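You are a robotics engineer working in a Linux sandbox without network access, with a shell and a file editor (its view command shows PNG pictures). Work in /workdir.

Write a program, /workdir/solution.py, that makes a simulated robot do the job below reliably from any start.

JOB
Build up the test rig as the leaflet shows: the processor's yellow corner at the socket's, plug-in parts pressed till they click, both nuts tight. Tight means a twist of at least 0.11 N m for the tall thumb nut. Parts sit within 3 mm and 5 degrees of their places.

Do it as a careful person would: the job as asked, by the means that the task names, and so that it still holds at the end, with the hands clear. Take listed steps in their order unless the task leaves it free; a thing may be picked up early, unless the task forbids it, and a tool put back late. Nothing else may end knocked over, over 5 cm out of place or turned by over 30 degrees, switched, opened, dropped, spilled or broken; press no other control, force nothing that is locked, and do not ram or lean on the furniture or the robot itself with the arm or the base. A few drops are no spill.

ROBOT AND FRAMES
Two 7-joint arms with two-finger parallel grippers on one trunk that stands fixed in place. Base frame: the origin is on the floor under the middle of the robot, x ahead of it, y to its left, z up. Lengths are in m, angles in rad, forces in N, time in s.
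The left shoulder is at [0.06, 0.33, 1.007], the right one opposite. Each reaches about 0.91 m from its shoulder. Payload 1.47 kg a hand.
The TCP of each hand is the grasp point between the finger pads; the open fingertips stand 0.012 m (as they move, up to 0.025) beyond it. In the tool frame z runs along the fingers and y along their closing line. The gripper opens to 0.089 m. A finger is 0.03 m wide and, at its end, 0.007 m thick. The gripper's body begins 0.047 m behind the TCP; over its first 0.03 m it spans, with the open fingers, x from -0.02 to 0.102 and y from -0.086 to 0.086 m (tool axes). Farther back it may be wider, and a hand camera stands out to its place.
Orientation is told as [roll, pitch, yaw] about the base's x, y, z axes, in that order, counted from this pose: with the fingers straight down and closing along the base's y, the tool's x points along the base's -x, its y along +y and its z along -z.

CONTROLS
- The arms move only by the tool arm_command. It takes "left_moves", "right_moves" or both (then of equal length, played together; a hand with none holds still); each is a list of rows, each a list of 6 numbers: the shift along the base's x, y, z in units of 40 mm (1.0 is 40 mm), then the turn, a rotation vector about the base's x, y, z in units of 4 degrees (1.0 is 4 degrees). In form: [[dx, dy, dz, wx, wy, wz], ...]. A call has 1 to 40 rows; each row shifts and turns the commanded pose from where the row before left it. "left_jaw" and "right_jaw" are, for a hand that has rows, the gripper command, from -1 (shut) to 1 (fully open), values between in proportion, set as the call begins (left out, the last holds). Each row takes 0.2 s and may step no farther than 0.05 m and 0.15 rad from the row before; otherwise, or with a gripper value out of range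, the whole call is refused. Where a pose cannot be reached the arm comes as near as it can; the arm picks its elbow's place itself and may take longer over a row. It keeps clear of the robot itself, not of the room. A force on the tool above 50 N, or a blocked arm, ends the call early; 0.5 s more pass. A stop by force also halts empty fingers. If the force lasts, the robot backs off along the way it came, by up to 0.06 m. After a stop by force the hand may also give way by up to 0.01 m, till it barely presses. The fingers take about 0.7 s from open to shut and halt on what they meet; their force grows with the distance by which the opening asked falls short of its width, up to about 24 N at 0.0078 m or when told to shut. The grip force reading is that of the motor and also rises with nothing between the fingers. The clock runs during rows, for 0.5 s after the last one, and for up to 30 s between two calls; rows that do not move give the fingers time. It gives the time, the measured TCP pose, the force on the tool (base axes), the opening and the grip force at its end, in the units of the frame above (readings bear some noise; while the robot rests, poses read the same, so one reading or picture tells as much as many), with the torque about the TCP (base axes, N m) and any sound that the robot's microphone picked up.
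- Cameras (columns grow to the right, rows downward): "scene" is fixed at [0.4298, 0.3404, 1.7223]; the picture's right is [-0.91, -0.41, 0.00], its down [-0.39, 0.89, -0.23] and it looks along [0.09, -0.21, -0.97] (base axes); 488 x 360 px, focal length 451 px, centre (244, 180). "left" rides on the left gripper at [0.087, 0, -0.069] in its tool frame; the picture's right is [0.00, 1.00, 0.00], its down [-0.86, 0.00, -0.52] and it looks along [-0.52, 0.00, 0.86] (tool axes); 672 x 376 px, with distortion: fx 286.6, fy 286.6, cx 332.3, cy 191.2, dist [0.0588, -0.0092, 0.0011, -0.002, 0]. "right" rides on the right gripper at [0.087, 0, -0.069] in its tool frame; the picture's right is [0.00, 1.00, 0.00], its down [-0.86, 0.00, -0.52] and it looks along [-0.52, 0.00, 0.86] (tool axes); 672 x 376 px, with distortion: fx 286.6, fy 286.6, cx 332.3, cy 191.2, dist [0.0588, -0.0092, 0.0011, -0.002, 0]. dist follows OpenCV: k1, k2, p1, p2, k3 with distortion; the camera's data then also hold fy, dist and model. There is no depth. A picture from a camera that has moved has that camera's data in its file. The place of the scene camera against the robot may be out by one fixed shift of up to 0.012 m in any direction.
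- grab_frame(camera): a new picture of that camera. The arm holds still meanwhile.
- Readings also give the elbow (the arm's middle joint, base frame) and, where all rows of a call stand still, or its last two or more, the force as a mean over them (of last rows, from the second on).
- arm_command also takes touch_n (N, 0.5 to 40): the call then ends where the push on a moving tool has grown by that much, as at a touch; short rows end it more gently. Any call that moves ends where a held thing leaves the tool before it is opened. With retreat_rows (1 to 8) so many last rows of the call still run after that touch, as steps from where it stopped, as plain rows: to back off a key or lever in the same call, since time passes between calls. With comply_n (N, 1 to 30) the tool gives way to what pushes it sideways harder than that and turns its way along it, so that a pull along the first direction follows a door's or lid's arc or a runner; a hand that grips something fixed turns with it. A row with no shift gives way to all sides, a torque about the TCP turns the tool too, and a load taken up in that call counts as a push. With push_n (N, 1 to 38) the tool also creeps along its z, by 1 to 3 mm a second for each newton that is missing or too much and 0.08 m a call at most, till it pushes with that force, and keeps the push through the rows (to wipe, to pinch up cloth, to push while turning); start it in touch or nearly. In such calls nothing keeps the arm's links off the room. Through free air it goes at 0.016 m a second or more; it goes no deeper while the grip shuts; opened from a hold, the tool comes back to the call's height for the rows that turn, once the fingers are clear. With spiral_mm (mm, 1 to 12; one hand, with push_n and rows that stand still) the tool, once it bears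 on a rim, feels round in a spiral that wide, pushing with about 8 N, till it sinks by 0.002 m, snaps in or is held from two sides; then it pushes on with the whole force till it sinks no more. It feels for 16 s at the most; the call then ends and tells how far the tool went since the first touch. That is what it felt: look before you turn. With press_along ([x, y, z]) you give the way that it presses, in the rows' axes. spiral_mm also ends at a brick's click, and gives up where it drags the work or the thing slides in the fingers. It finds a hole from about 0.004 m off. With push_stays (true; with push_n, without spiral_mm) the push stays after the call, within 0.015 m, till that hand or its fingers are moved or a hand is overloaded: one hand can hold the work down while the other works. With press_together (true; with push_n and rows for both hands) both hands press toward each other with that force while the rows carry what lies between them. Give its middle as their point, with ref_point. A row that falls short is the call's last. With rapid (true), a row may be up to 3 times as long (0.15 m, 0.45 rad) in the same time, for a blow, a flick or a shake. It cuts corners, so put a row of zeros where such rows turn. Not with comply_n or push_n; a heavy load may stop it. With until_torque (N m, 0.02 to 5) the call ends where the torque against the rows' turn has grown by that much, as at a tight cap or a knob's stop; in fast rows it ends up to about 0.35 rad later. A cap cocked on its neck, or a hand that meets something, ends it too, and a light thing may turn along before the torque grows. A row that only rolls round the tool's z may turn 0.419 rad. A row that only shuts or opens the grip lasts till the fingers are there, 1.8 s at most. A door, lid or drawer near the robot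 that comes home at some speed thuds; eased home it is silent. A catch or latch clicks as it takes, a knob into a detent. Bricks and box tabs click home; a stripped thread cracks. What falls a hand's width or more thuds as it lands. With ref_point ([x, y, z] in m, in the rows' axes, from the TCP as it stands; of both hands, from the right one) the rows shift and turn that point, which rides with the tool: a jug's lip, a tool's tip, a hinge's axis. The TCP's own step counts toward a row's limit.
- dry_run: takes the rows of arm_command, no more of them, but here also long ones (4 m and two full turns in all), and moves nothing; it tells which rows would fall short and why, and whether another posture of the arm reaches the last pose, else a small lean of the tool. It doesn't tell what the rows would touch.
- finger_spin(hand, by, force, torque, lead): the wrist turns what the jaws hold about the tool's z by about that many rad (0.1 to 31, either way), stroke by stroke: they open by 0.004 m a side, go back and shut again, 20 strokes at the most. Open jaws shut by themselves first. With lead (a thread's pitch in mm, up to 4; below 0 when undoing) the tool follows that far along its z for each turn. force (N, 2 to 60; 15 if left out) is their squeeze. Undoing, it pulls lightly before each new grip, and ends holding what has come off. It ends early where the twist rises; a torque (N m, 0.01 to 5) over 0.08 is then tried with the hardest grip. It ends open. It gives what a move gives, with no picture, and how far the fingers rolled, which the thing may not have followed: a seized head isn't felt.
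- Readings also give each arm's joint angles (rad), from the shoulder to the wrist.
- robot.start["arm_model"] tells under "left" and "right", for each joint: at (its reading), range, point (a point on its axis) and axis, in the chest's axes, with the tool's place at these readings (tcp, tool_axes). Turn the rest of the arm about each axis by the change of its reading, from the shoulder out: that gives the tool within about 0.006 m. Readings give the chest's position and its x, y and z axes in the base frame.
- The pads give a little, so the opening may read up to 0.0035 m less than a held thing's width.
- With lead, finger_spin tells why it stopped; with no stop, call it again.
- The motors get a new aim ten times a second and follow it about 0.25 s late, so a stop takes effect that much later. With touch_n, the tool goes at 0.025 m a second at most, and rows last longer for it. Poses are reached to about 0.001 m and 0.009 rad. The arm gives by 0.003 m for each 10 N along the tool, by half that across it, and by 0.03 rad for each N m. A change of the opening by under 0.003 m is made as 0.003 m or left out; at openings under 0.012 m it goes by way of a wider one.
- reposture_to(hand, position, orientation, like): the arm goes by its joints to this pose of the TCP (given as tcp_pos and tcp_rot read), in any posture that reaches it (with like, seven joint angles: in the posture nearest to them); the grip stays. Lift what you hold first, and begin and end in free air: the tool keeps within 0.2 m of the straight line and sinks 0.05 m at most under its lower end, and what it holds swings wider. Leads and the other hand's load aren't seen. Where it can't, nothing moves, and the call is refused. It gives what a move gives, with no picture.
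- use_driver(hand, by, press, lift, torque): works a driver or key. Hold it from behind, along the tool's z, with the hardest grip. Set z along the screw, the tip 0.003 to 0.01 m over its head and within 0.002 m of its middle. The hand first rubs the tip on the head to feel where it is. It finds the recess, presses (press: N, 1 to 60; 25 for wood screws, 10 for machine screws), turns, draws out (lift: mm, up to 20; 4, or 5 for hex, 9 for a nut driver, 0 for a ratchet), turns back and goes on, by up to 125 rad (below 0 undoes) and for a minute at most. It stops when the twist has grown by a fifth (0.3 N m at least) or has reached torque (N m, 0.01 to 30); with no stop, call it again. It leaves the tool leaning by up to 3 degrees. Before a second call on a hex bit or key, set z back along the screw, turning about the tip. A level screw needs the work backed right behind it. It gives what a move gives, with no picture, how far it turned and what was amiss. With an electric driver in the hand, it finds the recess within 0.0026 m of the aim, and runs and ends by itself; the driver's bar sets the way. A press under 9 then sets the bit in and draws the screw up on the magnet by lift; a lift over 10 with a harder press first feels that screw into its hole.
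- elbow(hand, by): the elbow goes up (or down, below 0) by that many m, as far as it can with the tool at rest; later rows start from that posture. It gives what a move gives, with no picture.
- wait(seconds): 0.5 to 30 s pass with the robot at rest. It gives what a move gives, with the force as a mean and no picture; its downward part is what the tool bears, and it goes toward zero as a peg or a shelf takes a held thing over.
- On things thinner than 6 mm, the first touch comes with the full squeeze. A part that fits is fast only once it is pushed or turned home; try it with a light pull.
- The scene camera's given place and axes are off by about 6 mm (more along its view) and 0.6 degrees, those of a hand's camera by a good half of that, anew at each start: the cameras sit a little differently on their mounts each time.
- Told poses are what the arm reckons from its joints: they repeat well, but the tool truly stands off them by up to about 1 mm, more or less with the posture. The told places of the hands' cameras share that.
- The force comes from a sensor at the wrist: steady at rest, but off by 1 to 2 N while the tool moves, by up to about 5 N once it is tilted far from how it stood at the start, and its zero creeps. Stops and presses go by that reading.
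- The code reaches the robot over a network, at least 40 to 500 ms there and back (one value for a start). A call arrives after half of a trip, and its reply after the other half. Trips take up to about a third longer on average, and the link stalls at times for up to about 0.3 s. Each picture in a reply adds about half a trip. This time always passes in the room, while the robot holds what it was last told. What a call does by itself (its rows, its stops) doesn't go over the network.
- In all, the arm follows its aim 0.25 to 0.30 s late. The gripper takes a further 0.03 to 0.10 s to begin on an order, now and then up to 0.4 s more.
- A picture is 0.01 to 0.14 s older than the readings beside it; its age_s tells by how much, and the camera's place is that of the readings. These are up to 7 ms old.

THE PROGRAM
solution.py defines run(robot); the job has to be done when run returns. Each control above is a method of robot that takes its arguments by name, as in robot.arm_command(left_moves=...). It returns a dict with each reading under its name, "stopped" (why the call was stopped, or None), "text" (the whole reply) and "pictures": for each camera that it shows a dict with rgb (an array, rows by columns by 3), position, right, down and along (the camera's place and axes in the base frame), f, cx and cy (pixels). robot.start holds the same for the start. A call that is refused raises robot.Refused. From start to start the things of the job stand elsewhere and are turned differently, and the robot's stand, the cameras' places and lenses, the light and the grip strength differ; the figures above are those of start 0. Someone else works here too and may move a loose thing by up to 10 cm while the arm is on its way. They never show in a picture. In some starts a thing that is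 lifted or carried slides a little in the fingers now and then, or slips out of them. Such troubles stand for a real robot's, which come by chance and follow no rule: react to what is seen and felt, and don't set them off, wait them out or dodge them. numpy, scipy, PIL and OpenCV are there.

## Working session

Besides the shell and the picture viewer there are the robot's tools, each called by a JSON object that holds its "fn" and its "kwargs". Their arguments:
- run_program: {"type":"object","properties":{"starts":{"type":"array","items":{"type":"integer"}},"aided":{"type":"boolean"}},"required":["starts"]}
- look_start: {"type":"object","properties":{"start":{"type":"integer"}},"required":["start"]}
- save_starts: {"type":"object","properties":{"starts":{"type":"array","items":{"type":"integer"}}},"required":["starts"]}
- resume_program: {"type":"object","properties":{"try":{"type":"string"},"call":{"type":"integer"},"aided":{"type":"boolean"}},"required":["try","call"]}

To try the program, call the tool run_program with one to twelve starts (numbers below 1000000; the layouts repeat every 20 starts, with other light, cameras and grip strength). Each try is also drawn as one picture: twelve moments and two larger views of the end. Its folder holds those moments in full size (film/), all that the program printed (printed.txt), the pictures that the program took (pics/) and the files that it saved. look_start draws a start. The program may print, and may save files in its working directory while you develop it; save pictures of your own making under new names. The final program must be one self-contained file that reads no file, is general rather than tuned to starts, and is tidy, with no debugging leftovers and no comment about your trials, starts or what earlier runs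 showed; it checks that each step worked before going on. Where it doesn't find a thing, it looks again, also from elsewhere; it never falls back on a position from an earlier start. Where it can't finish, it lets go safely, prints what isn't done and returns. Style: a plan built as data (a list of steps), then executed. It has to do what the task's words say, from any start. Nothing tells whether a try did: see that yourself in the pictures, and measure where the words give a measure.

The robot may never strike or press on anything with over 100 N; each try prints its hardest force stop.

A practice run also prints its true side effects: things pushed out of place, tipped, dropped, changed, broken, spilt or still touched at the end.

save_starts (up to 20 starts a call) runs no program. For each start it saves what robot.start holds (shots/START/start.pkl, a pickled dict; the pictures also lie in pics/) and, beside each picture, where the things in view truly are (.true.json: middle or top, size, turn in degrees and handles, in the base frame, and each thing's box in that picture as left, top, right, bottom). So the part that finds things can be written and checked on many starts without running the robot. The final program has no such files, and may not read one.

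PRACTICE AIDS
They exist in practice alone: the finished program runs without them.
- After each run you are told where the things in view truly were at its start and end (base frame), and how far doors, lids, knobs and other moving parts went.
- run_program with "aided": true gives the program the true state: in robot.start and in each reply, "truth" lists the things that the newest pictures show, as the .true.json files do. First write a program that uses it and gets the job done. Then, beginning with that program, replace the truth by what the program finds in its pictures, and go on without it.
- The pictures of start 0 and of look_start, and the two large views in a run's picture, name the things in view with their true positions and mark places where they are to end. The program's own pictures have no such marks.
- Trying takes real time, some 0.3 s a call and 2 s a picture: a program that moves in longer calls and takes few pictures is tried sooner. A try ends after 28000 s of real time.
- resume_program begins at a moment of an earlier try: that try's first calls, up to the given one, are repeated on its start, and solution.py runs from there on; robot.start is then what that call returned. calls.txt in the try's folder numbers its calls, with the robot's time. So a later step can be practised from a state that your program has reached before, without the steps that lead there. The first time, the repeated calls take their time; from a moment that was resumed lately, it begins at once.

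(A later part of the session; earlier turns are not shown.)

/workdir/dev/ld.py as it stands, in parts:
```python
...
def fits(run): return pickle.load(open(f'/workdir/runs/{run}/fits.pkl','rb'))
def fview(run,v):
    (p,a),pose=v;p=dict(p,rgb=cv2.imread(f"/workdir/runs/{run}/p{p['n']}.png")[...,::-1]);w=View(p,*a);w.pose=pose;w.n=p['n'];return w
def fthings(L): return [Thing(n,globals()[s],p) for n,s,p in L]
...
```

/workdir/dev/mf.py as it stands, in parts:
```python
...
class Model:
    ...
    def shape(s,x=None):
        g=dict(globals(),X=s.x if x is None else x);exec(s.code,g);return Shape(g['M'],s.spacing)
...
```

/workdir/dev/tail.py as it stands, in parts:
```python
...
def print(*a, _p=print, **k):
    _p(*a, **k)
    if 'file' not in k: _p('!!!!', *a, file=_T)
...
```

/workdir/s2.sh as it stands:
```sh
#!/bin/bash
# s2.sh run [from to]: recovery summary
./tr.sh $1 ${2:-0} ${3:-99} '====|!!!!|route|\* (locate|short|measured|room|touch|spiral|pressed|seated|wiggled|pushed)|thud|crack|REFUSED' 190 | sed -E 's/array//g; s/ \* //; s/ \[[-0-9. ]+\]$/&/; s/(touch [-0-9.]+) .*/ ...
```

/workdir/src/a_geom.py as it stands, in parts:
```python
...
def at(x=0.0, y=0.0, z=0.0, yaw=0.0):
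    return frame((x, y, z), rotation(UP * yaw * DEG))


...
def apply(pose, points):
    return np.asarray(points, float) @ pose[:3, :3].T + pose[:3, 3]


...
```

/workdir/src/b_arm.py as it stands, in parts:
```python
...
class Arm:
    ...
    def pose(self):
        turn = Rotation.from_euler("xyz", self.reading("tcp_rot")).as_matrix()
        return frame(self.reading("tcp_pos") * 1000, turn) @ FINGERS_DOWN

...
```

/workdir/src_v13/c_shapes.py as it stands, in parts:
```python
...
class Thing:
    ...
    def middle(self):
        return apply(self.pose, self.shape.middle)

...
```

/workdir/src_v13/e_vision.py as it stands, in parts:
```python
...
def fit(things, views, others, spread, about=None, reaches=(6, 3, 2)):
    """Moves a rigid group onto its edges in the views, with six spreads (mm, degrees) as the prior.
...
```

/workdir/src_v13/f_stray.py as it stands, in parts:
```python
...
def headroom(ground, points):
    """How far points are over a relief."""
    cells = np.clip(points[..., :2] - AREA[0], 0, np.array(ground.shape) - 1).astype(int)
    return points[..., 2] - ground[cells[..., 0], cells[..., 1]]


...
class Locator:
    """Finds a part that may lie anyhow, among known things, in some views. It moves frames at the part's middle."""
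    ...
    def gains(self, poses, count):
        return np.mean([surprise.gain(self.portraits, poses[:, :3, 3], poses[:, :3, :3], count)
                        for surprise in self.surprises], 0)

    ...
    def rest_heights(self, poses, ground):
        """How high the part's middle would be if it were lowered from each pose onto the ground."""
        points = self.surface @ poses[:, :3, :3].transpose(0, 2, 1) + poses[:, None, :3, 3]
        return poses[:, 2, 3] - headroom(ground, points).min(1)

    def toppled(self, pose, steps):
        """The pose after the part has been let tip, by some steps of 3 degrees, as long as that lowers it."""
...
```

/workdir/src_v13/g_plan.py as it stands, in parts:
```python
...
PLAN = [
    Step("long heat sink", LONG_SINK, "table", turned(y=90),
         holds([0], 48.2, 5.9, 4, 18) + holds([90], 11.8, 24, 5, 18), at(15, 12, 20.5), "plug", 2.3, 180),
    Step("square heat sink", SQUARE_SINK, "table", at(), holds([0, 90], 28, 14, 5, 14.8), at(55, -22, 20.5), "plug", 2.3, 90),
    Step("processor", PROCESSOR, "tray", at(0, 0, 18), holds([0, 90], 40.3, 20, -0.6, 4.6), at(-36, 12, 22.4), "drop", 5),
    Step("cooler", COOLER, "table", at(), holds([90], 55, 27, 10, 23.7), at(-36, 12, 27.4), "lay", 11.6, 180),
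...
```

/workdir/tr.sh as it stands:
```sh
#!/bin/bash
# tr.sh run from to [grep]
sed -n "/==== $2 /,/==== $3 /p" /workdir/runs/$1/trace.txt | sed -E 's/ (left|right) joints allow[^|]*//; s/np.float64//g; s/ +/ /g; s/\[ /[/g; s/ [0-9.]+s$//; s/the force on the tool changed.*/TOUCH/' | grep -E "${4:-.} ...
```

```bash
cd /workdir; for r in 022_start51 022_start38; do ./tr.sh $r 12 13 '.' 230 | grep -v "pic\|track"; done; ./s2.sh 022_start45 2 3;  ./s2.sh 022_start44 13 14
```

```text
==== 12 beeper (call 407)
 route take install ('r', (3.0), 'w13.2/27.2', '', 'slant', 0, 0, array([0., 0., 35.]), array([0., 0., -1.]))
408 1147s arm_ l [285. 15.5 874.8] F [-0.3 1.4 -1. ] w 22.1 
409 1150s repo l [329.5 480.2 1000. ] F [-0.4 1.1 -1.3] w 22.1 
410 1154s repo r [258.7 221. 875.8] F [0.2 0.5 -0.2] w 58.0 
411 1157s arm_ r {'right_jaw': -0.39} [257.5 221.4 874.8] F [0.2 0.6 -0.3] w 26.9 
 fit#156 sight beeper q1.00 n82 [0.02 -0.21 -0. 0.76 0.34 -0.01]
413 1162s arm_ r {'touch_n': 5} [257.3 222.1 808.8] F [0.1 0.6 -0.1] w 26.9 
 fit#158 sight beeper q0.89 n81 [0.07 0. -0.01 0.07 -0.12 -0.06]
415 1164s arm_ r {'touch_n': 5} [257.4 222.1 797.9] F [0.1 0.5 -0.3] w 26.9 
 fit#160 sight beeper q0.87 n80 [-0.05 0.09 -0.01 0.4 0.28 -0.03]
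417 1167s arm_ r {'touch_n': 3.0} [257.6 222.6 781.8] F [0.3 0.6 -0.1] w 26.9 
 * short 0.07
418 1168s arm_ r {'right_jaw': -1.0} [258. 222.4 781.9] F [0.5 0.6 -0.2] w 13.7 
419 1171s arm_ r [258.4 222.3 790.9] F [0.1 0.5 -0.5] w 13.7 
 * lifted [-0.2 -0.1 -0.4]
420 1173s arm_ r [257.9 222.1 885.6] F [0.3 0.6 -0.3] w 13.7 
421 1175s repo r [287.9 48.4 884.6] F [0.2 0.7 -0.2] w 13.7 
423 1180s arm_ r {'touch_n': 5} [286.8 48. 825.4] F [0.1 0.8 -0.1] w 13.7 
425 1183s arm_ r {'touch_n': 5} [287.1 48.9 810.9] F [0.1 0.9 0. ] w 13.7 
427 1186s arm_ r {'touch_n': 3.0} [286.8 48.7 805.7] F [0. 0.7 -0.2] w 13.7 
428 1188s arm_ r [287.7 48.4 804.8] F [0.1 0.7 -0.1] w 13.7 
429 1190s arm_ r {'touch_n': 2.5} [287.5 48.8 798.5] F [-0.2 0.7 0.2] w 13.7 stopped in row 7 (right hand): TOUCH
 * touch 3.27 [-0.2 0.7 0.2]
430 1193s arm_ r {'push_n': 20} [287.4 48.9 797.6] F [-3.4 -3.1 21.5] w 13.7 
431 1198s arm_ r {'push_n': 5} [287.7 48.1 797.3] F [-1.4 -0.3 5.5] w 13.7 
 * wiggled
432 1200s arm_ r {'push_n': 22} [287.5 48.7 791. ] F [-0.5 -0.2 22.6] w 13.7 heard: snap
433 1203s arm_ r {'push_n': 1.5} [287.6 48.9 791.1] F [1. 4.2 0.5] w 13.7 
 * pressed -4.13
434 1204s arm_ r {'right_jaw': -0.52} [286.3 46.2 789.2] F [0.1 0.6 -0.2] w 21.3 
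435 1206s arm_ r [286.2 46.6 834.1] F [0.1 0.5 -0.3] w 21.3 
 fit#165 is_seated beeper q0.59 n82 [0.81 -0.26 -0.14 -2.62 -2.88 0. ]
==== 13 graphics card (call 436)
==== 12 beeper (call 397)
 route take install ('l', (2.5), 'w13.2/27.2', '', 'slant', 0, 0, array([0., 0., 35.]), array([0., 0., -1.]))
398 981s arm_ l [352.9 109.8 875.6] F [1.1 0.4 0.6] w 22.1 
399 984s repo l [337.9 334.2 875.5] F [0.8 0.2 0.5] w 22.1 
400 986s arm_ l {'left_jaw': -0.39} [337.7 334. 875.5] F [1. 0.2 0.7] w 26.7 
 fit#158 sight beeper q1.00 n82 [0.15 -0.21 0. 0.87 -0.17 0. ]
402 990s arm_ l {'touch_n': 5} [336.8 335.2 809.5] F [1. 0.6 0.9] w 26.7 
 fit#160 sight beeper q0.93 n79 [0.06 0.06 -0.01 0.79 0.19 0.03]
404 991s arm_ l {'touch_n': 5} [337.5 335.4 798.3] F [0.9 0.7 0.7] w 26.7 
 fit#162 sight beeper q0.89 n82 [0.04 0.06 -0.01 0.45 0.14 0. ]
406 993s arm_ l {'touch_n': 3.0} [338. 335.4 782. ] F [0.7 0.6 0.7] w 26.7 
 * short -0.29
407 994s arm_ l {'left_jaw': -1.0} [337.9 335.4 782. ] F [0.5 0.5 0.9] w 13.5 
408 996s arm_ l [337.8 335.3 790.9] F [1. 0.4 0.7] w 13.5 
 * lifted [0.3 -0.2 0. ]
409 998s arm_ l [337.7 335.5 884.1] F [0.9 0.4 0.7] w 13.5 
410 1001s repo l [355.6 143.6 884.6] F [0.9 0.7 0.7] w 13.5 
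412 1006s arm_ l {'touch_n': 5} [354.4 144.3 826.2] F [0.8 0.4 0.9] w 13.5 
414 1008s arm_ l {'touch_n': 5} [353.8 143.3 811.3] F [1.1 0.4 0.9] w 13.5 
416 1010s arm_ l {'touch_n': 3.0} [354.4 143.3 805.9] F [0.9 0.6 0.8] w 13.5 
417 1011s arm_ l [354.5 143.2 806.2] F [0.8 0.5 0.8] w 13.5 
418 1012s arm_ l [354.1 143. 805.7] F [0.8 0.5 0.8] w 13.5 
419 1014s arm_ l {'touch_n': 2.5} [354.6 142.5 798.7] F [1. 0.5 1.2] w 13.5 stopped in row 7 (left hand): TOUCH
 * touch 2.77 [1. 0.5 1.2]
420 1017s arm_ l {'push_n': 20} [354.5 142.6 798.4] F [-1.4 3.9 21.7] w 13.5 
421 1021s arm_ l {'push_n': 5} [354.5 143.6 795.9] F [3.7 0.2 1.6] w 13.5 
 * wiggled
422 1024s arm_ l {'push_n': 22} [354.3 143.3 793.2] F [1.5 3.3 22.9] w 13.5 heard: snap
423 1025s arm_ l {'push_n': 1.5} [354.4 143.2 793.2] F [4.8 -0.4 0.1] w 13.5 
 * pressed -2.73
424 1027s arm_ l {'left_jaw': -0.52} [354.3 143.2 793.1] F [0.9 0.6 0.8] w 21.1 
425 1028s arm_ l [352.6 143.9 838.3] F [1. 0.5 0.8] w 21.1 
 fit#167 is_seated beeper q0.91 n82 [0.17 0.15 -1.19 0.41 -0.49 0.33]
==== 13 graphics card (call 426)

==== 2 processor (call 107)
 route take install ('r', (2.1), 'w40.3/54.3', '', 'slant', 0, 0, ([0., 0., 24.]), ([0., 0., -1.])) | short -0.03 | touch 3.98 | pressed 3.98 | seated 0.97 [-0.18 1.56 2.1 4.5 0.41 0.17]
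!!!! processor: it is not in its seat
locate#64 q0.97 s607550 [509.92 -19.28 766.2 ] tilt 4
 route take set_down ('r', (5.5), 'w40.3/50.3', 'g', 'slant', 12, 9, ([-0., 3., 25.]), ([0. , 0.1, -1. ])) | short -2.91
!!!! processor: the fingers did not close on it
locate#71 q0.98 s631971 [509.91 -19.3 766.72] tilt 4
 route take install ('l', (12.2), 'w35.4/45.4', 'g', 'slant', 4, 1, ([4., -0., 28.]), ([0., -0., -1.])) | short -0.25
!!!! processor: the fingers did not close on it
locate#78 q0.97 s652080 [510.1 -20.79 765.12] tilt 0
 route take set_down ('r', (9.1), 'w40.3/50.3', 'g', 'slant', 12, 12, ([-0., -4., 26.]), ([0. , -0.2, -1. ])) | short -2.54
!!!! processor: the fingers did not close on it
locate#85 q0.97 s672458 [509.92 -20.91 765.48] tilt 1
 route take set_down ('r', (8.9), 'w40.3/45.3', 'g', 'slant', 12, 13, ([3., -0., 26.]), ([0.2, 0. , -1. ])) | short 0.53
locate#92 q0.99 s380441 [389.89 -9.77 742.96] tilt 0
 route take install ('r', (4.6), 'w40.3/50.3', 'g', 'slant', 0, 0, ([19., -0., 24.]), ([-0., 0., -1.])) | short 0.25 | touch 2.48 | pressed 2.48 | seated 0.97 [0.24 0.18 0.55 -0.04 0.4 0.08]
==== 3 cooler (call 301)

==== 13 graphics card (call 445)
 route take install ('l', (0.8), 'w12.6/26.6', '', 'slant', 0, 0, ([-6., -1., 60.]), ([0., 0., -1.])) | short -0.11
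!!!! graphics card: it slipped out of the fingers
locate#176 q0.19 s-168 [763.5 306.5 869.49] tilt 8
locate#177 q0.00 s15566 [764.19 300.82 777.25] tilt 7
locate#178 q0.13 s-205 [674.61 454.47 867.76] tilt 17
locate#179 q0.25 s-153 [671.7 68.91 881.99] tilt 124
locate#180 q0.00 s2887 [707.92 453.01 756.19] tilt 126
locate#181 q0.82 s37579 [684.6 486.37 771.19] tilt 104
locate#198 q0.00 s1662 [751.03 540.17 735.31] tilt 89
locate#199 q0.22 s-179 [465.76 72.02 872.44] tilt 4
locate#200 q0.55 s7143 [889.17 77.35 781.26] tilt 131
locate#217 q0.55 s7225 [888.64 76.74 781.68] tilt 131
!!!! graphics card: it offers no grip
locate#218 q0.00 s-175 [605.22 30.79 794.41] tilt 99
locate#219 q0.85 s477877 [761.15 303.03 782.54] tilt 3
locate#236 q0.74 s679567 [763.08 304.4 783.6 ] tilt 179
 route take hand_over install ('l', (6.3), 'w1.6/11.6', '', 'slant', 0, 90, ([0., -8., -14.]), ([-0., -0., 1.])) ('r', (1.9), 'w12.6/22.6', '', 'slant', 160, 20, ([-6., -6., 6 | short 0.06 | REFUSED reposture_to it found no way there; nothing moved | measured 0.59 [4.77 0.37 1.65 1.45 0.28 -0.33] | room 23.06499 | touch -0.14 | wiggled | wiggled | measured 0.46 [-3.55 -0.14 -1.11 1.38 -0.21 -0.3 ]
!!!! graphics card: it did not click home
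 route install ('r', (1.9), 'w12.8/20.8', '', 'slant', 90, 20, ([-5., -10., 63.]), ([-0. , 0.3, -0.9])) | touch 2.21 | wiggled | wiggled
!!!! graphics card: it slipped out of the fingers
 route install ('r', (2.6), 'w1.6/9.6', '', 'slant', 20, 20, ([-5., -10., 63.]), ([-0. , 0.3, -0.9]))
!!!! graphics card: the hand met something
 route set_down ('r', (10.9), 'w1.6/9.6', '', 'slant', 20, 50, ([-5., -10., 63.]), ([-0. , 0.3, -0.9])) | REFUSED reposture_to it found no way there; nothing moved
locate#265 q0.00 s22099 [408.9 -0.05 748.27] tilt 92
locate#266 q0.00 s-118 [476. 57.74 801.56] tilt 85
locate#267 q0.00 s1010 [424.16 16.11 732.12] tilt 49
locate#268 q0.17 s-269 [665.94 71.06 828.47] tilt 90
locate#269 q0.58 s14589 [894.56 108.22 780.7 ] tilt 117
locate#286 q0.59 s15568 [894.79 108.39 780.57] tilt 117
!!!! graphics card: it offers no grip
locate#287 q0.00 s-305 [668.08 72.48 776.07] tilt 94
locate#288 q0.00 s1779 [750.58 426.5 750.74] tilt 115
locate#289 q0.43 s1049 [901.93 90.1 808.69] tilt 93
locate#306 q0.74 s11016 [907.11 57.12 811.67] tilt 106
 route take hand_over install ('l', (10.3), 'w7.7/17.7', '', 'slant', 48, 93, ([19., 40., -4.]), ([-0.9, -0.1, 0.4])) ('r', (1.9), 'w12.6/22.6', '', 'slant', 91, 20, ([-6., -6
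!!!! graphics card: it is not where it was
locate#309 q0.00 s-326 [648.55 55.71 804.62] tilt 130
locate#310 q0.57 s11894 [890.62 93.22 785.6 ] tilt 134
locate#327 q0.59 s12781 [891.8 92.81 783.66] tilt 133
!!!! graphics card: it offers no grip
locate#328 q0.00 s1061 [605.4 90.56 755.57] tilt 95
locate#329 q0.00 s938 [751.02 431.93 735.27] tilt 93
locate#330 q0.50 s12053 [923.36 69.61 774.03] tilt 174
locate#347 q0.52 s5694 [920.51 69.87 779.06] tilt 163
 route take hand_over install ('l', (8.9), 'w12.7/22.6', '', 'slant', 39, 99, ([-5., 47., -7.]), ([0. , -0.5, 0.9])) ('r', (1.9), 'w12.6/22.6', '', 'slant', 151, 20, ([-6., -6
!!!! graphics card: it is not where it was
locate#350 q0.00 s-61 [572.14 16.33 807.18] tilt 73
locate#351 q0.52 s6392 [933.63 102.83 772.51] tilt 119
locate#368 q0.51 s6484 [933.61 102.86 772.46] tilt 118
!!!! graphics card: it offers no grip
locate#369 q0.00 s-236 [670.95 64.9 773.83] tilt 130
locate#370 q0.00 s1311 [712.63 472.7 742.62] tilt 90
locate#371 q0.00 s434 [910.35 105.35 758.88] tilt 128
locate#372 q0.07 s-344 [674.86 458.76 771.1 ] tilt 108
locate#373 q0.53 s370042 [413.38 2.05 750.64] tilt 91
locate#388 q0.00 s27696 [408.84 -0.37 748.79] tilt 92
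locate#389 q0.54 s15928 [702.28 454.69 758.6 ] tilt 116
locate#406 q0.00 s1493 [707.85 504.61 725.96] tilt 62
locate#407 q0.00 s1147 [424.7 16.69 731.2 ] tilt 49
locate#408 q0.77 s13424 [706.18 460.91 754.97] tilt 112
locate#425 q0.00 s-167603 [707.72 477.42 725.81] tilt 62
!!!! Stopped at the graphics card: it cannot be found. Not done: graphics card, network card, flash drive.
!!!! cpu 770
```

```bash
cd /workdir; cat dev/lf.py dev/x.py; sed -n 104,127p src/d_models.py; cd dev; python x.py 4 022:44,177,70 022:44,265,70
```

```text
import os;os.environ['OMP_NUM_THREADS']='1';os.environ['OPENBLAS_NUM_THREADS']='1'
exec(open('/workdir/dev/ld.py').read())
import time,multiprocessing as mp
cv2.setNumThreads(1)
def job(a):
    run,k=a.split('#');run=run.replace(':','_start');f=fits(run)[int(k)];V=[fview(run,v) for v in f['views']];T=fthings(f['things'])[0];O=fthings(f['others']);t=time.time()
    r=Locator(T.shape,V,O,f['corner']).find(f['last']);N=Thing('p',T.shape,r.pose)
    return f"{a} q{r.quality:.2f} s{r.score:.0f} {N.middle} tilt {np.arccos(r.pose[2,2].clip(-1,1))/DEG:.0f} moved {length(N.middle-T.middle):.1f} {angle_between(N.pose,T.pose):.0f} {time.time()-t:.0f}s",[crop(v,N.middle,length(T.shape.high-T.shape.low)*0.5+8,200,[N]*i,O) for v in best_views(V,N.middle,1) for i in (0,1)]
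if __name__=='__main__':
    with mp.Pool(2) as P: o=P.map(job,sys.argv[1:],1)
    for l,_ in o: print(l)
    show([i for _,I in o for i in I],min(8,2*len(o)))
exec(open('/workdir/dev/ld.py').read())
def lshow(run,k,r,n=4,size=240):
    f=fits(run)[k];V=[fview(run,v) for v in f['views']];T=moved(fthings(f['things']),f['motion']);O=fthings(f['others'])
    V=(V*n)[:n]
    return [crop(v,T[0].middle,r,size,T if i%2 else (),O) for v in V for i in (0,1)]
if __name__=='__main__':
    ims=[]
    for a in sys.argv[2:]:
        run,k,r=a.split(',');ims+=lshow(run.replace(':','_start'),int(k),float(r),int(sys.argv[1]),260)
    show(ims,2*int(sys.argv[1]))
             block(0, 0, 2, 46, (-0.15, 0), (64, 63, 64)), block(0, 0, 46, 2, (-0.15, 0), (64, 63, 64))],
            shades=[disc(0, 0, 44, (-0.05, 11.55), (115, 62, 34))])
MEMORY = Shape([*plug(1.4, 66.5), block(0, 0, 5.7, 132.4, (7.2, 34), (195, 45, 45)),
                *[block(0, 58.3 - 6 * k, 6.6, 3.1, (22.4, 34.1), (84, 70, 72)) for k in range(5)]])
BEEPER = Shape([*plug(2.5, 5.3), disc(0, 0, 13.2, (8, 21.3), (57, 57, 61)),
                disc(0, 0, 2.1, (21.3, 21.4), WHITE, sides=8)], 1.2)
STARTER = Shape([*plug(4, 4.4), block(0, 0, 13.9, 13.9, (8, 19.4), (222, 212, 207)),
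                 disc(0, 0, 9.5, (19.4, 22.3), (228, 82, 78))], 1.2)
DISPLAY = Shape([*plug(2.5, 8.6, -3), block(0, 0, 1.7, 25.6, (7.5, 34.6), (106, 70, 145)),
                 box((-4.9, -0.8), (-9.7, 9.7), (14.3, 29.4), (55, 60, 62))], 1.2)
CLOCK = Shape([*plug(2.5, 7.1, 2.5), block(0, 0, 1.7, 23.7, (7.3, 35.4), (80, 100, 180)),
               disc(0, 22, 19.4, (-5, -1.7), (205, 175, 182), axis=0)], 1.2)
GRAPHICS = Shape([*plug(1.6, 43, 31.1), box((-0.8, 0.8), (-74.6, 61.9), (7.7, 64.2), (72, 70, 74)),
                  box((-11.9, 3.1), (61.7, 62.4), (8.4, 69.3), STEEL), box((-4.8, -0.8), (-65.4, 47.8), (14, 59.7), (175, 177, 182)),
                  box((-11.8, -4.8), (-67.5, 49.8), (11.1, 59.9), (80, 82, 92)),
                  disc(-10.9, 35.7, 42.6, (-11.9, -11.8), (30, 30, 32), axis=0),
                  disc(-10.9, 35.7, 15.5, (-12, -11.8), (80, 160, 100), axis=0)], 2.0)
NETWORK = Shape([*plug(1.6, 11.4, -2.8), box((-0.8, 0.8), (-36, 25.9), (8, 52.2), (68, 108, 76)),
                 box((-12.9, 3.3), (25.9, 26.5), (8.6, 59.9), STEEL), box((-12.8, -0.8), (8, 25.9), (22.5, 37.6), STEEL),
                 box((-1.9, -0.8), (-18.4, -4.1), (21.9, 35.2), (55, 55, 58))])
FLASH = Shape([*plug(1.4, 10.3, -5.4), block(0, 0, 4.6, 21.5, (7, 80), (222, 122, 48)),
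               block(-2.35, 0, 0.1, 15.7, (20.5, 72.1), (50, 50, 55))])
```

View /workdir/v/o.png

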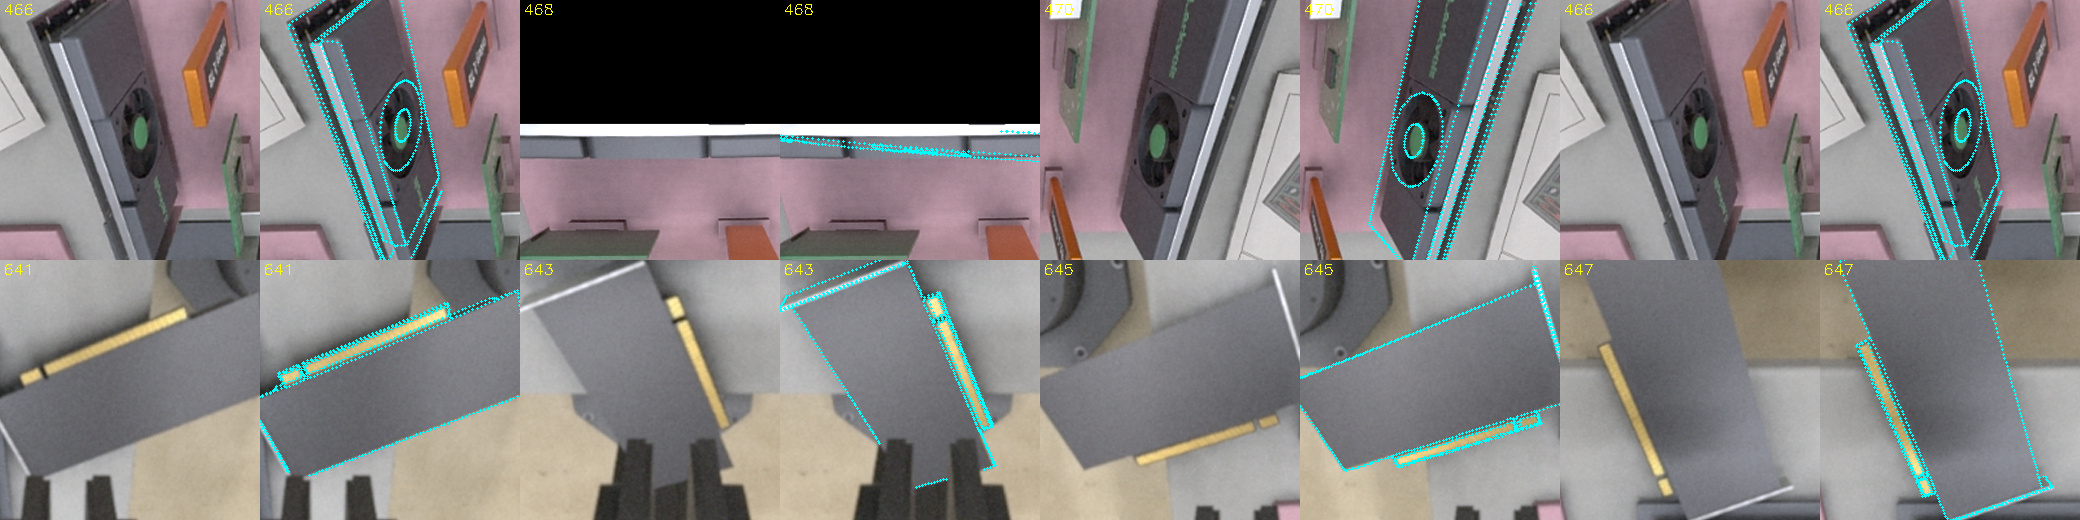

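```bash
cd /workdir; grep -n "HOLDER =" -B3 -A12 src/d_models.py; grep -n "^RIG =" -A4 src/d_models.py; cd dev; cat > x9.py <<'E'
exec(open('/workdir/dev/ld.py').read())
run='022_start44';F=fits(run)
def rep(L,pose,tag):
    part = Thing("part", L.shape, pose);seen = fit([part], L.views, L.others, (3, 3, 3, 8, 8, 8), reaches=(6, 3, 2));p=seen.motion@pose@at(*L.shape.middle)
    dips,sinks=(L.rest_heights(p[None],g)[0]-p[2,3] for g in (L.narrowed,L.solid));pts=apply(p,L.surface);k=headroom(L.solid,pts).argmin()
    print(tag,p[:3,3],round(seen.quality,2),seen.count,'gain',L.gains(p[None],240)[0].round(),'hover',(p[2,3]-L.toppled(p,6)[2,3]).round(1),'dips',dips.round(1),'sinks',sinks.round(1),pts[k])
for k in (177,236,265,373):
    f=F[k];V=[fview(run,v) for v in f['views']];T=fthings(f['things'])[0];O=fthings(f['others']);L=Locator(T.shape,V,O,f['corner'])
    print(k,len(V));rep(L,T.pose,'found')
    if k<240: rep(L,[o for o in O if o.name=='holder'][0].pose@PLAN[13].stored,'stored')
print([(o.name,o.middle[:2]) for o in O if o.name in('rig','tray','holder')])
E
python x9.py
```

```text
71-    *[block(x, 87, 17.1, 15, (BOARD_TOP, 30.5), (170, 170, 175)) for x in range(-61, 12, 24)],
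72-    *[disc(31, y, 4.8, (BOARD_TOP, 23.7), (122, 122, 126), sides=8) for y in range(7, 71, 9)]], 2.5, side_light=0.33)
73-
74:HOLDER = Shape([block(0, 0, 289.2, 159, (0, 8), PINK), *[block(*pocket, (8, 14.2), POCKET) for pocket in (
75-    (-120.3, 43, 10.6, 19.2), (-120.3, -37, 12.2, 17.3), (-70.3, 43, 10.7, 25.2), (-70.3, -37, 10.7, 22.3),
76-    (-20.1, 0, 10.1, 142.7), (21.9, 0, 10.1, 142.7), (68.1, -47, 10.1, 29.3), (68.1, 38, 10.1, 30.9),
77-    (120, 6, 10.1, 94.5))]], 2.5, side_light=0.45)
78-PEGS = ((-20.3, -50.8), (18, -86.9))
79-TRAY = Shape([box((-36.5, 37), (-103, 27.2), (0, 8), PINK), block(0, 0, 36.5, 36.5, (8, 18), PINK),
80-              *[disc(*peg, 3.5, (8, 18), PINK, sides=6) for peg in PEGS]], 2.5, side_light=0.4)
81-
82-EASEL = Shape([Prism([(0, -3), (278, 157), (0, 200)], (-214, 214), WHITE, axis=1)], 10)
83-LEAFLET_FOOT = Shape([block(23, 0, 76, 420, (0, 65), (205, 205, 205)), *[  # its lowest row of pictures, seen from above
84-    block(23, y, 48, 52, (65, 66), (grey, grey, grey)) for y, grey in ((152, 115), (50, 115), (-50, 65), (-150, 50))]], 10)
85-
86-LONG_SINK = Shape([block(0, 0, 11.8, 48.2, (0, 3.6), BRASS),
57:RIG = Shape([
58-    block(0, 0, 236, 210, (0, 6.7), (85, 89, 98)), block(0, 0, 220.4, 190, (16, BOARD_TOP), (60, 84, 68)),
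59-    *[disc(105 * sx, 90 * sy, 5.1, (BOARD_TOP, 18.7), WHITE, sides=8) for sx, sy in SIGNS],
60-    block(-36, 12, 48.8, 48.8, (BOARD_TOP, 22.3), WHITE), block(-36, 12, 35.7, 35.7, (22.3, 22.4), (95, 85, 70)),
61-    *[prism for signs in SIGNS for prism in socket_corner(*signs)],
177 3
found [762.58 301.84 780.46] 0.74 1649 gain 2055.0 hover -6.7 dips 10.6 sinks 4.7 [766.52 349.25 743.36]
stored [763.39 303.05 782.86] 0.91 1566 gain 2088.0 hover 3.2 dips 5.7 sinks -0.3 [767.69 352.17 748.3 ]
236 3
found [763.1  304.43 783.63] 0.75 1220 gain 1609.0 hover 0.5 dips -0.2 sinks -0.8 [757.33 235.86 748.81]
stored [763.23 303.   782.73] 0.93 1026 gain 2016.0 hover 2.8 dips 5.9 sinks -0.0 [768.28 266.28 748.07]
265 4
found [408.9   -0.05 748.26] 0.78 1764 gain 2200.0 hover -2.4 dips 5.8 sinks 5.8 [343.61   0.97 734.2 ]
373 4
found [411.88   1.3  750.28] 0.53 1396 gain 1978.0 hover -5.1 dips 1.6 sinks 1.6 [346.19   3.54 738.37]
[('rig', array([595.65,  75.14])), ('tray', array([ 507.32, -139.78])), ('holder', array([648.57, 301.16]))]
```

```bash
cd /workdir; ls; cat mk.sh; wc -l src/*; ls dev
```

```text
__pycache__
dev
mk.sh
mkdrop.sh
pics
runs
s2.sh
shots
sm.sh
solution.py
src
src_v10
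src_v11pre
src_v12
src_v13
src_v8
start0
tab.py
tr.sh
v
#!/bin/bash
# usage: mk.sh [until] [state.pkl] | mk.sh final
cd /workdir
if [ "$1" = final ]; then cat src/*.py | grep -v '^ *note(' > solution.py; else
( cat src/*.py; sed "s#@UNTIL@#${1:-99}#; s#@STATE@#$2#" dev/tail.py ) > solution.py; fi
python -m py_compile solution.py && wc -l solution.py
   118 src/a_geom.py
   216 src/b_arm.py
    91 src/c_shapes.py
   127 src/d_models.py
   191 src/e_vision.py
    89 src/f_search.py
   222 src/f_stray.py
    73 src/g_plan.py
   196 src/h_grasp.py
   207 src/h_pinch.py
   275 src/i_bench.py
   409 src/j_work.py
  2214 total
ba0.py
ba1.py
ba2.py
cam.py
col.py
collect.py
drop.py
e1.py
e2.py
e3.py
e4.py
e5.py
e6.py
e7.py
ed.py
known.pkl
known_old.pkl
lay.py
ld.py
lf.py
loc.py
m_fin.py
m_loose.py
m_pad.py
m_rig.py
m_rim.py
mf.py
mount_left.pkl
mount_right.pkl
pl.py
rigpose.pkl
sh.py
sheet.py
spir.py
t1.py
t2.py
t3.py
t4.py
t_det.py
tail.py
x.py
x2.py
x3.py
x4.py
x5.py
x6.py
x7.py
x8.py
x9.py
xlib.py
```

```bash
cd /workdir; cat src/a_geom.py src/b_arm.py src/c_shapes.py
```

```text
"""Builds up the test rig of the leaflet with two arms and their hand cameras.

Lengths are in mm and poses are 4 x 4 matrices; metres appear only in calls to the robot.
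"""
from dataclasses import dataclass, field, replace

import cv2
import numpy as np
from scipy.ndimage import distance_transform_edt
from scipy.optimize import least_squares
from scipy.spatial.transform import Rotation

# ---------------------------------------------------------------- geometry

DEG = np.pi / 180
UP = np.array([0.0, 0.0, 1.0])
TABLE_Z = 740.0


class Trouble(Exception):
    """A step did not go as it should, and may be tried again."""


class Refusal(Trouble):
    """The robot refused a call and did not move."""


class Shortfall(Trouble):
    """An arm could not get as far as it was told."""


class Impasse(Exception):
    """A step cannot be done."""


def rotation(vector):
    return cv2.Rodrigues(np.asarray(vector, float))[0]


def rotation_vector(matrix):
    return Rotation.from_matrix(matrix[:3, :3]).as_rotvec()


def frame(place=(0, 0, 0), axes=np.eye(3)):
    pose = np.eye(4)
    pose[:3, :3], pose[:3, 3] = axes, place
    return pose


def at(x=0.0, y=0.0, z=0.0, yaw=0.0):
    return frame((x, y, z), rotation(UP * yaw * DEG))


def turned(x=0.0, y=0.0, z=0.0):
    return frame(axes=rotation(np.array([x, y, z]) * DEG))


def twist(six):
    return frame(six[:3], rotation(six[3:6]))


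def untwist(pose):
    return np.r_[pose[:3, 3], rotation_vector(pose)]


def inverse(pose):
    return np.linalg.inv(pose)


def apply(pose, points):
    return np.asarray(points, float) @ pose[:3, :3].T + pose[:3, 3]


def shifted(pose, by):
    return frame(pose[:3, 3] + by, pose[:3, :3])


def raised(pose, height):
    return shifted(pose, UP * height)


def gap(pose, goal):
    """Shift and turn, in base axes, that lead from one pose to another."""
    return goal[:3, 3] - pose[:3, 3], rotation_vector(goal[:3, :3] @ pose[:3, :3].T)


def length(vector):
    return float(np.linalg.norm(vector))


def unit(vector):
    return vector / length(vector)


def heading(pose):
    return np.arctan2(pose[1, 0], pose[0, 0]) / DEG


def angle_between(pose, other):
    return length(gap(pose, other)[1]) / DEG


def wrap(angle, period=2 * np.pi):
    return (angle + period / 2) % period - period / 2


FINGERS_DOWN = frame(axes=np.diag([-1.0, 1.0, -1.0]))


def tool_pose(place, yaw=0.0, lean=0.0):
    """Fingers down; a lean about the closing line lifts the camera's side."""
    return at(*place, yaw=yaw) @ FINGERS_DOWN @ turned(y=lean)


def lean_of(tool):
    return np.arctan2(tool[2, 0], -tool[2, 2]) / DEG


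# ---------------------------------------------------------------- arms

CAMERA_MOUNT = frame((87, 0, -69), np.array([[0, 1, 0], [-0.8563, 0, -0.5165], [-0.5165, 0, 0.8563]]).T)
FULL_OPENING = 88.9
STILL = [0.0] * 6


class Kinematics:
    """Elbow-up postures of one arm, from the joint model that the robot gives."""

    def __init__(self, model, chest):
        self.zero = np.array(model["at"])
        self.limits = np.array(model["range"])
        self.points = apply(chest, np.array(model["point"]) * 1000)
        self.axes = np.array(model["axis"]) @ chest[:3, :3].T
        self.axes /= np.linalg.norm(self.axes, axis=1, keepdims=True)
        self.tool = chest @ frame(np.array(model["tcp"]) * 1000,
                                  Rotation.from_matrix(np.array(model["tool_axes"]).T).as_matrix())
        self.shoulder = self.points[0]
        self.other_shoulder = self.shoulder[:2] * (1, -1) + (20, 70 * np.sign(self.shoulder[1]))  # its inner end
        self.mirror = np.sign(self.axes[0, 2])

    def forward(self, angles):
        """The tool's pose and the joints' points and axes."""
        chain, points, axes = np.eye(4), [], []
        for point, axis, change in zip(self.points, self.axes, angles - self.zero):
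            points.append(apply(chain, point))
            axes.append(chain[:3, :3] @ axis)
            turn = rotation(axis * change)
            chain = chain @ frame(point - turn @ point, turn)
        return chain @ self.tool, np.array(points), np.array(axes)

    def posture(self, goal):
        """Joint angles for a tool pose, or None if it is out of comfortable reach."""
        wrist = apply(goal, (0, 0, -247)) - self.shoulder
        hand, camera = apply(goal, [(0, 0, -90), (105, 0, -90)])[:, :2] - self.other_shoulder
        if length(wrist) > 730 or wrist[0] < 130 or length(hand) < 165 or length(camera) < 100:
            return None
        angles, free = self.first_guess(goal, np.arctan2(wrist[1], wrist[0])), [0, 1, 3, 4, 5, 6]
        for _ in range(30):
            pose, points, axes = self.forward(angles)
            shift, turn = gap(pose, goal)
            error = np.r_[shift / 300, turn]
            if length(error) < 1e-3:
                angles[6] = wrap(angles[6])
                return angles if self.margin(angles) > 0 else None
            jacobian = np.c_[np.cross(axes, pose[:3, 3] - points) / 300, axes][free].T
            step = jacobian.T @ np.linalg.solve(jacobian @ jacobian.T + 1e-3 * np.eye(6), error)
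            angles[free] += step / max(1, np.abs(step).max() / 0.5)
        return None

    def first_guess(self, goal, bearing):
        """A half-stretched arm whose three wrist joints, one by one, turn the tool toward the goal."""
        angles = np.array([self.mirror * bearing, 0.2, 0, 1.7, 0, 1.3, 0])
        for joint, column in ((4, 2), (5, 2), (6, 0)):
            pose, _, axes = self.forward(angles)
            now, wanted = np.cross(axes[joint], pose[:3, column]), np.cross(axes[joint], goal[:3, column])
            angles[joint] += np.arctan2(np.cross(now, wanted) @ axes[joint], now @ wanted)
        return angles

    def margin(self, angles):
        """How far, in rad, a posture is from a joint's end and from a straight elbow."""
        room = np.minimum(angles - self.limits[:, 0], self.limits[:, 1] - angles)
        return min(np.delete(room, 3).min() - 0.15, room[3] - 0.06, angles[3] - 0.62)


def rows_between(pose, goal, step):
    shift, turn = gap(pose, goal)
    count = int(np.ceil(max(length(shift) / step, length(turn) / 0.12, 1)))
    return [list(np.r_[shift / 40, turn / (4 * DEG)] / count)] * count


class Arm:
    def __init__(self, link, side):
        start = link.robot.start
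        chest = frame(np.array(start["chest position"]) * 1000, np.array(start["chest axes"]).T)
        self.link, self.side, self.other = link, side, None
        self.kinematics = Kinematics(start["arm_model"][side], chest)
        self.outward = 1 if side == "left" else -1
        self.parking = tool_pose((330, 480 * self.outward, 1000), -90 * self.outward)
        self.mount, self.balance, self.aim = CAMERA_MOUNT, np.ones(3), self.pose

    def reading(self, name):
        return np.array(self.link.reply[f"{self.side}_{name}"], float)

    @property
    def pose(self):
        turn = Rotation.from_euler("xyz", self.reading("tcp_rot")).as_matrix()
        return frame(self.reading("tcp_pos") * 1000, turn) @ FINGERS_DOWN

    @property
    def opening(self):
        return float(self.reading("width")) * 1000

    def reaches(self, pose):
        return self.kinematics.posture(pose) is not None

    def is_near(self, pose):
        """Whether a pose is reached without much change of the present posture."""
        return self.reaches(pose) and np.abs(self.kinematics.posture(pose) - self.reading("joint angles")).max() < 1.3

    def look(self):
        picture = self.link.robot.grab_frame(camera=self.side)["pictures"][self.side]
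        return View(picture, self.pose, self.opening, self.mount, self.balance)

    def even_out(self, view, places, percentile):
        """Sets the camera's gains so that the table, at places that are mostly bare, looks neutral."""
        pixels = view.project(places[None])
        gains = TABLE_GREY / np.percentile(view.sample(pixels)[view.shows(pixels)], percentile, axis=0)
        self.balance = self.balance * gains
        view.image *= np.float32(gains)

    def rows_to(self, goal, step):
        """Rows from the motors' aim, which is reckoned from earlier rows and drawn toward the readings."""
        shift, turn = gap(self.aim, self.pose)
        pull = 0.3 if length(shift) < 2.5 and length(turn) < DEG else 1
        return rows_between(frame(self.aim[:3, 3] + pull * shift, rotation(pull * turn) @ self.aim[:3, :3]), goal, step)

    def command(self, rows, **options):
        """Plays rows; returns why they were stopped, or None."""
        return self.link.call("arm_command", **{f"{self.side}_moves": rows}, **options)["stopped"]

    def is_at(self, goal):
        return length(gap(self.pose, goal)[0]) < 4 and angle_between(self.pose, goal) < 2

    def move(self, goal, step=25.0):
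        """A straight move through free air."""
        for _ in range(2):
            stopped = self.command(self.rows_to(goal, step) + [STILL])
            self.aim = self.pose if stopped else goal
            if stopped:
                raise Trouble(stopped)
            if self.is_at(goal):
                return
        raise Shortfall(f"the {self.side} arm fell short")

    def settle(self, goal, tip):
        """Repeats a short move till a point that rides with the tool is over its goal."""
        for _ in range(4):
            if length((apply(goal, tip) - apply(self.pose, tip)) * (1, 1, 0.3)) < 0.45:
                return
            self.move(goal, 10)

    def feel(self, goal, force=3.0, step=5.0, back=UP):
        """A slow move that ends at a touch; returns how far it stayed short of the goal, along `back`."""
        stopped = self.command(self.rows_to(goal, step), touch_n=force)
        short = gap(goal, self.pose)[0] @ back
        self.aim = shifted(goal, back * short if stopped else 0)
        return short

    def approach(self, goal, back=UP):
        """A move down among the things on the table."""
        if self.feel(goal, 5, 12, back) > 3:
            raise Trouble("the hand met something")

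    def push(self, force, rows=(STILL,) * 8, **options):
        """Presses down, aiming a little at the shoulder because the arm gives outward."""
        inward = (self.kinematics.shoulder - self.pose[:3, 3]) * (1, 1, 0)
        self.command(list(rows), push_n=force, press_along=list(unit(0.3 * unit(inward) - UP)), **options)
        self.aim = self.pose

    def wiggle(self):
        """Works the tool to and fro along its pads under a light push."""
        along = self.pose[:3, 0] * 0.5 / 40
        self.push(5, [[*along * way, 0, 0, 0.08 * turn] for way, turn in zip(
            np.repeat([1, -1, 1], [5, 10, 5]), np.tile(np.repeat([1, -1, 1], [1, 2, 1]), 5) * 3)])

    def swing_to(self, goal):
        """A move by the joints into the elbow-up posture, or by rows along that way."""
        angles = self.kinematics.posture(goal)
        if angles is None:
            raise Trouble(f"a pose is out of the {self.side} arm's reach")
        told = Rotation.from_matrix((goal @ FINGERS_DOWN @ turned(0.002, 0.002))[:3, :3]).as_euler("xyz")  # off gimbal lock
        try:
            stopped = self.link.call("reposture_to", hand=self.side, position=list(goal[:3, 3] / 1000),
                                     orientation=list(told), like=list(angles))["stopped"]
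        except Refusal:
            way = [self.kinematics.forward(between)[0] for between in np.linspace(self.reading("joint angles"), angles, 4)]
            for pose in way[1:-1]:
                self.move(raised(pose, max(0, goal[2, 3] - pose[2, 3])))
            stopped = None
        self.aim = self.pose
        if stopped:
            raise Trouble(stopped)
        if not self.is_at(goal):
            self.move(goal)

    def sag(self, goal):
        """How far a swing to the goal would sink under its lower end."""
        start, end = self.reading("joint angles"), self.kinematics.posture(goal)
        if end is None:
            return 0.0
        heights = [self.kinematics.forward(angles)[0][2, 3] for angles in np.linspace(start, end, 7)]
        return min(heights[0], heights[-1]) - min(heights)

    def grip(self, opening):
        self.command([STILL], **{f"{self.side}_jaw": float(np.clip(2 * opening / FULL_OPENING - 1, -1, 1))})


class Link:
    """The robot and its newest readings."""

    def __init__(self, robot):
        self.robot, self.reply, self.clicks = robot, robot.start, 0

    def call(self, control, **arguments):
        try:
            self.reply = getattr(self.robot, control)(**arguments)
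        except self.robot.Refused as refusal:
            raise Refusal(f"{control} was refused: {refusal}") from None
        self.clicks += any(line.startswith("heard") and "snap" in line for line in self.reply["text"].splitlines())
        if "left the tool" in (self.reply["stopped"] or ""):
            raise Trouble("it slipped out of the fingers")
        return self.reply


# ---------------------------------------------------------------- shapes


class Prism:
    """A convex outline, listed anticlockwise, drawn out along x, y or z."""

    def __init__(self, outline, span, colour, axis=2):
        order = np.roll([0, 1, 2], axis + 1)
        outline = np.array(outline, float)
        count = len(outline)
        sides = np.roll(outline, -1, 0) - outline
        outward = np.c_[sides[:, 1], -sides[:, 0], np.zeros(count)] / np.hypot(*sides.T)[:, None]
        self.colour = np.array(colour, float)
        self.corners = np.vstack([np.c_[outline, np.full(count, end)] for end in span])[:, order]
        self.normals = np.vstack([outward, -UP, UP])[:, order]
        self.offsets = (self.normals @ self.corners.T).max(1)
        self.edges = []  # two corners and the two faces that meet there
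        for k in range(count):
            after = (k + 1) % count
            self.edges += [(k, after, k, count), (k + count, after + count, k, count + 1),
                           (k, k + count, k, (k - 1) % count)]


def box(xs, ys, zs, colour):
    return Prism([(xs[0], ys[0]), (xs[1], ys[0]), (xs[1], ys[1]), (xs[0], ys[1])], zs, colour)


def block(x, y, size_x, size_y, zs, colour):
    return box((x - size_x / 2, x + size_x / 2), (y - size_y / 2, y + size_y / 2), zs, colour)


def disc(a, b, diameter, span, colour, axis=2, sides=16):
    angles = (np.arange(sides) + 0.5) * 2 * np.pi / sides
    radius = diameter / (1 + np.cos(np.pi / sides))
    return Prism(np.c_[a + radius * np.cos(angles), b + radius * np.sin(angles)], span, colour, axis)


def rim(x, y, size_x, size_y, wall, zs, colour):
    return [prism for side in (-0.5, 0.5) for prism in (
        block(x + side * (size_x - wall), y, wall, size_y, zs, colour),
        block(x, y + side * (size_y - wall), size_x, wall, zs, colour))]


class Shape:
    """Prisms, with points strewn along their edges."""

    def __init__(self, prisms, spacing=1.5, shades=(), side_light=0.55):
        self.prisms = [*prisms, *shades]  # shades only darken; they have no edges
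        self.side_light = side_light
        self.vertices = np.vstack([prism.corners for prism in prisms])
        self.low, self.high = self.vertices.min(0), self.vertices.max(0)
        self.middle = (self.low + self.high) / 2
        self.corners = np.array([(x, y, z) for x in (self.low[0], self.high[0])
                                 for y in (self.low[1], self.high[1]) for z in (self.low[2], self.high[2])])
        samples = []
        for prism in prisms:
            for a, b, first, second in prism.edges:
                run = prism.corners[b] - prism.corners[a]
                count = int(length(run) / spacing + 0.7)
                samples += [(prism.corners[a] + run * (k + 0.5) / count, run / length(run),
                             prism.normals[first], prism.normals[second]) for k in range(count)]
        self.points, self.tangents, *self.faces = np.array(samples).transpose(1, 0, 2)


@dataclass(eq=False)
class Thing:
    name: str
    shape: Shape
    pose: np.ndarray = None
    on: object = None  # the thing or the arm that bears it; None for the table
    lost: bool = False  # it is not known where it is
    stray: bool = False  # it may lie anyhow and on anything
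    views: list = ()  # those in which a stray part was found
    in_tool: np.ndarray = None  # its pose in the frame of the tool that holds it
    misses: tuple = ()  # the grips by which it did not come up
    setbacks: int = 0  # how often something has gone wrong since it was taken

    @property
    def middle(self):
        return apply(self.pose, self.shape.middle)

    @property
    def vertices(self):
        return apply(self.pose, self.shape.vertices)


def on_table(shape, pose):
    """The pose at the height at which the shape touches the table."""
    return raised(pose, TABLE_Z - apply(pose, shape.vertices)[:, 2].min())
```

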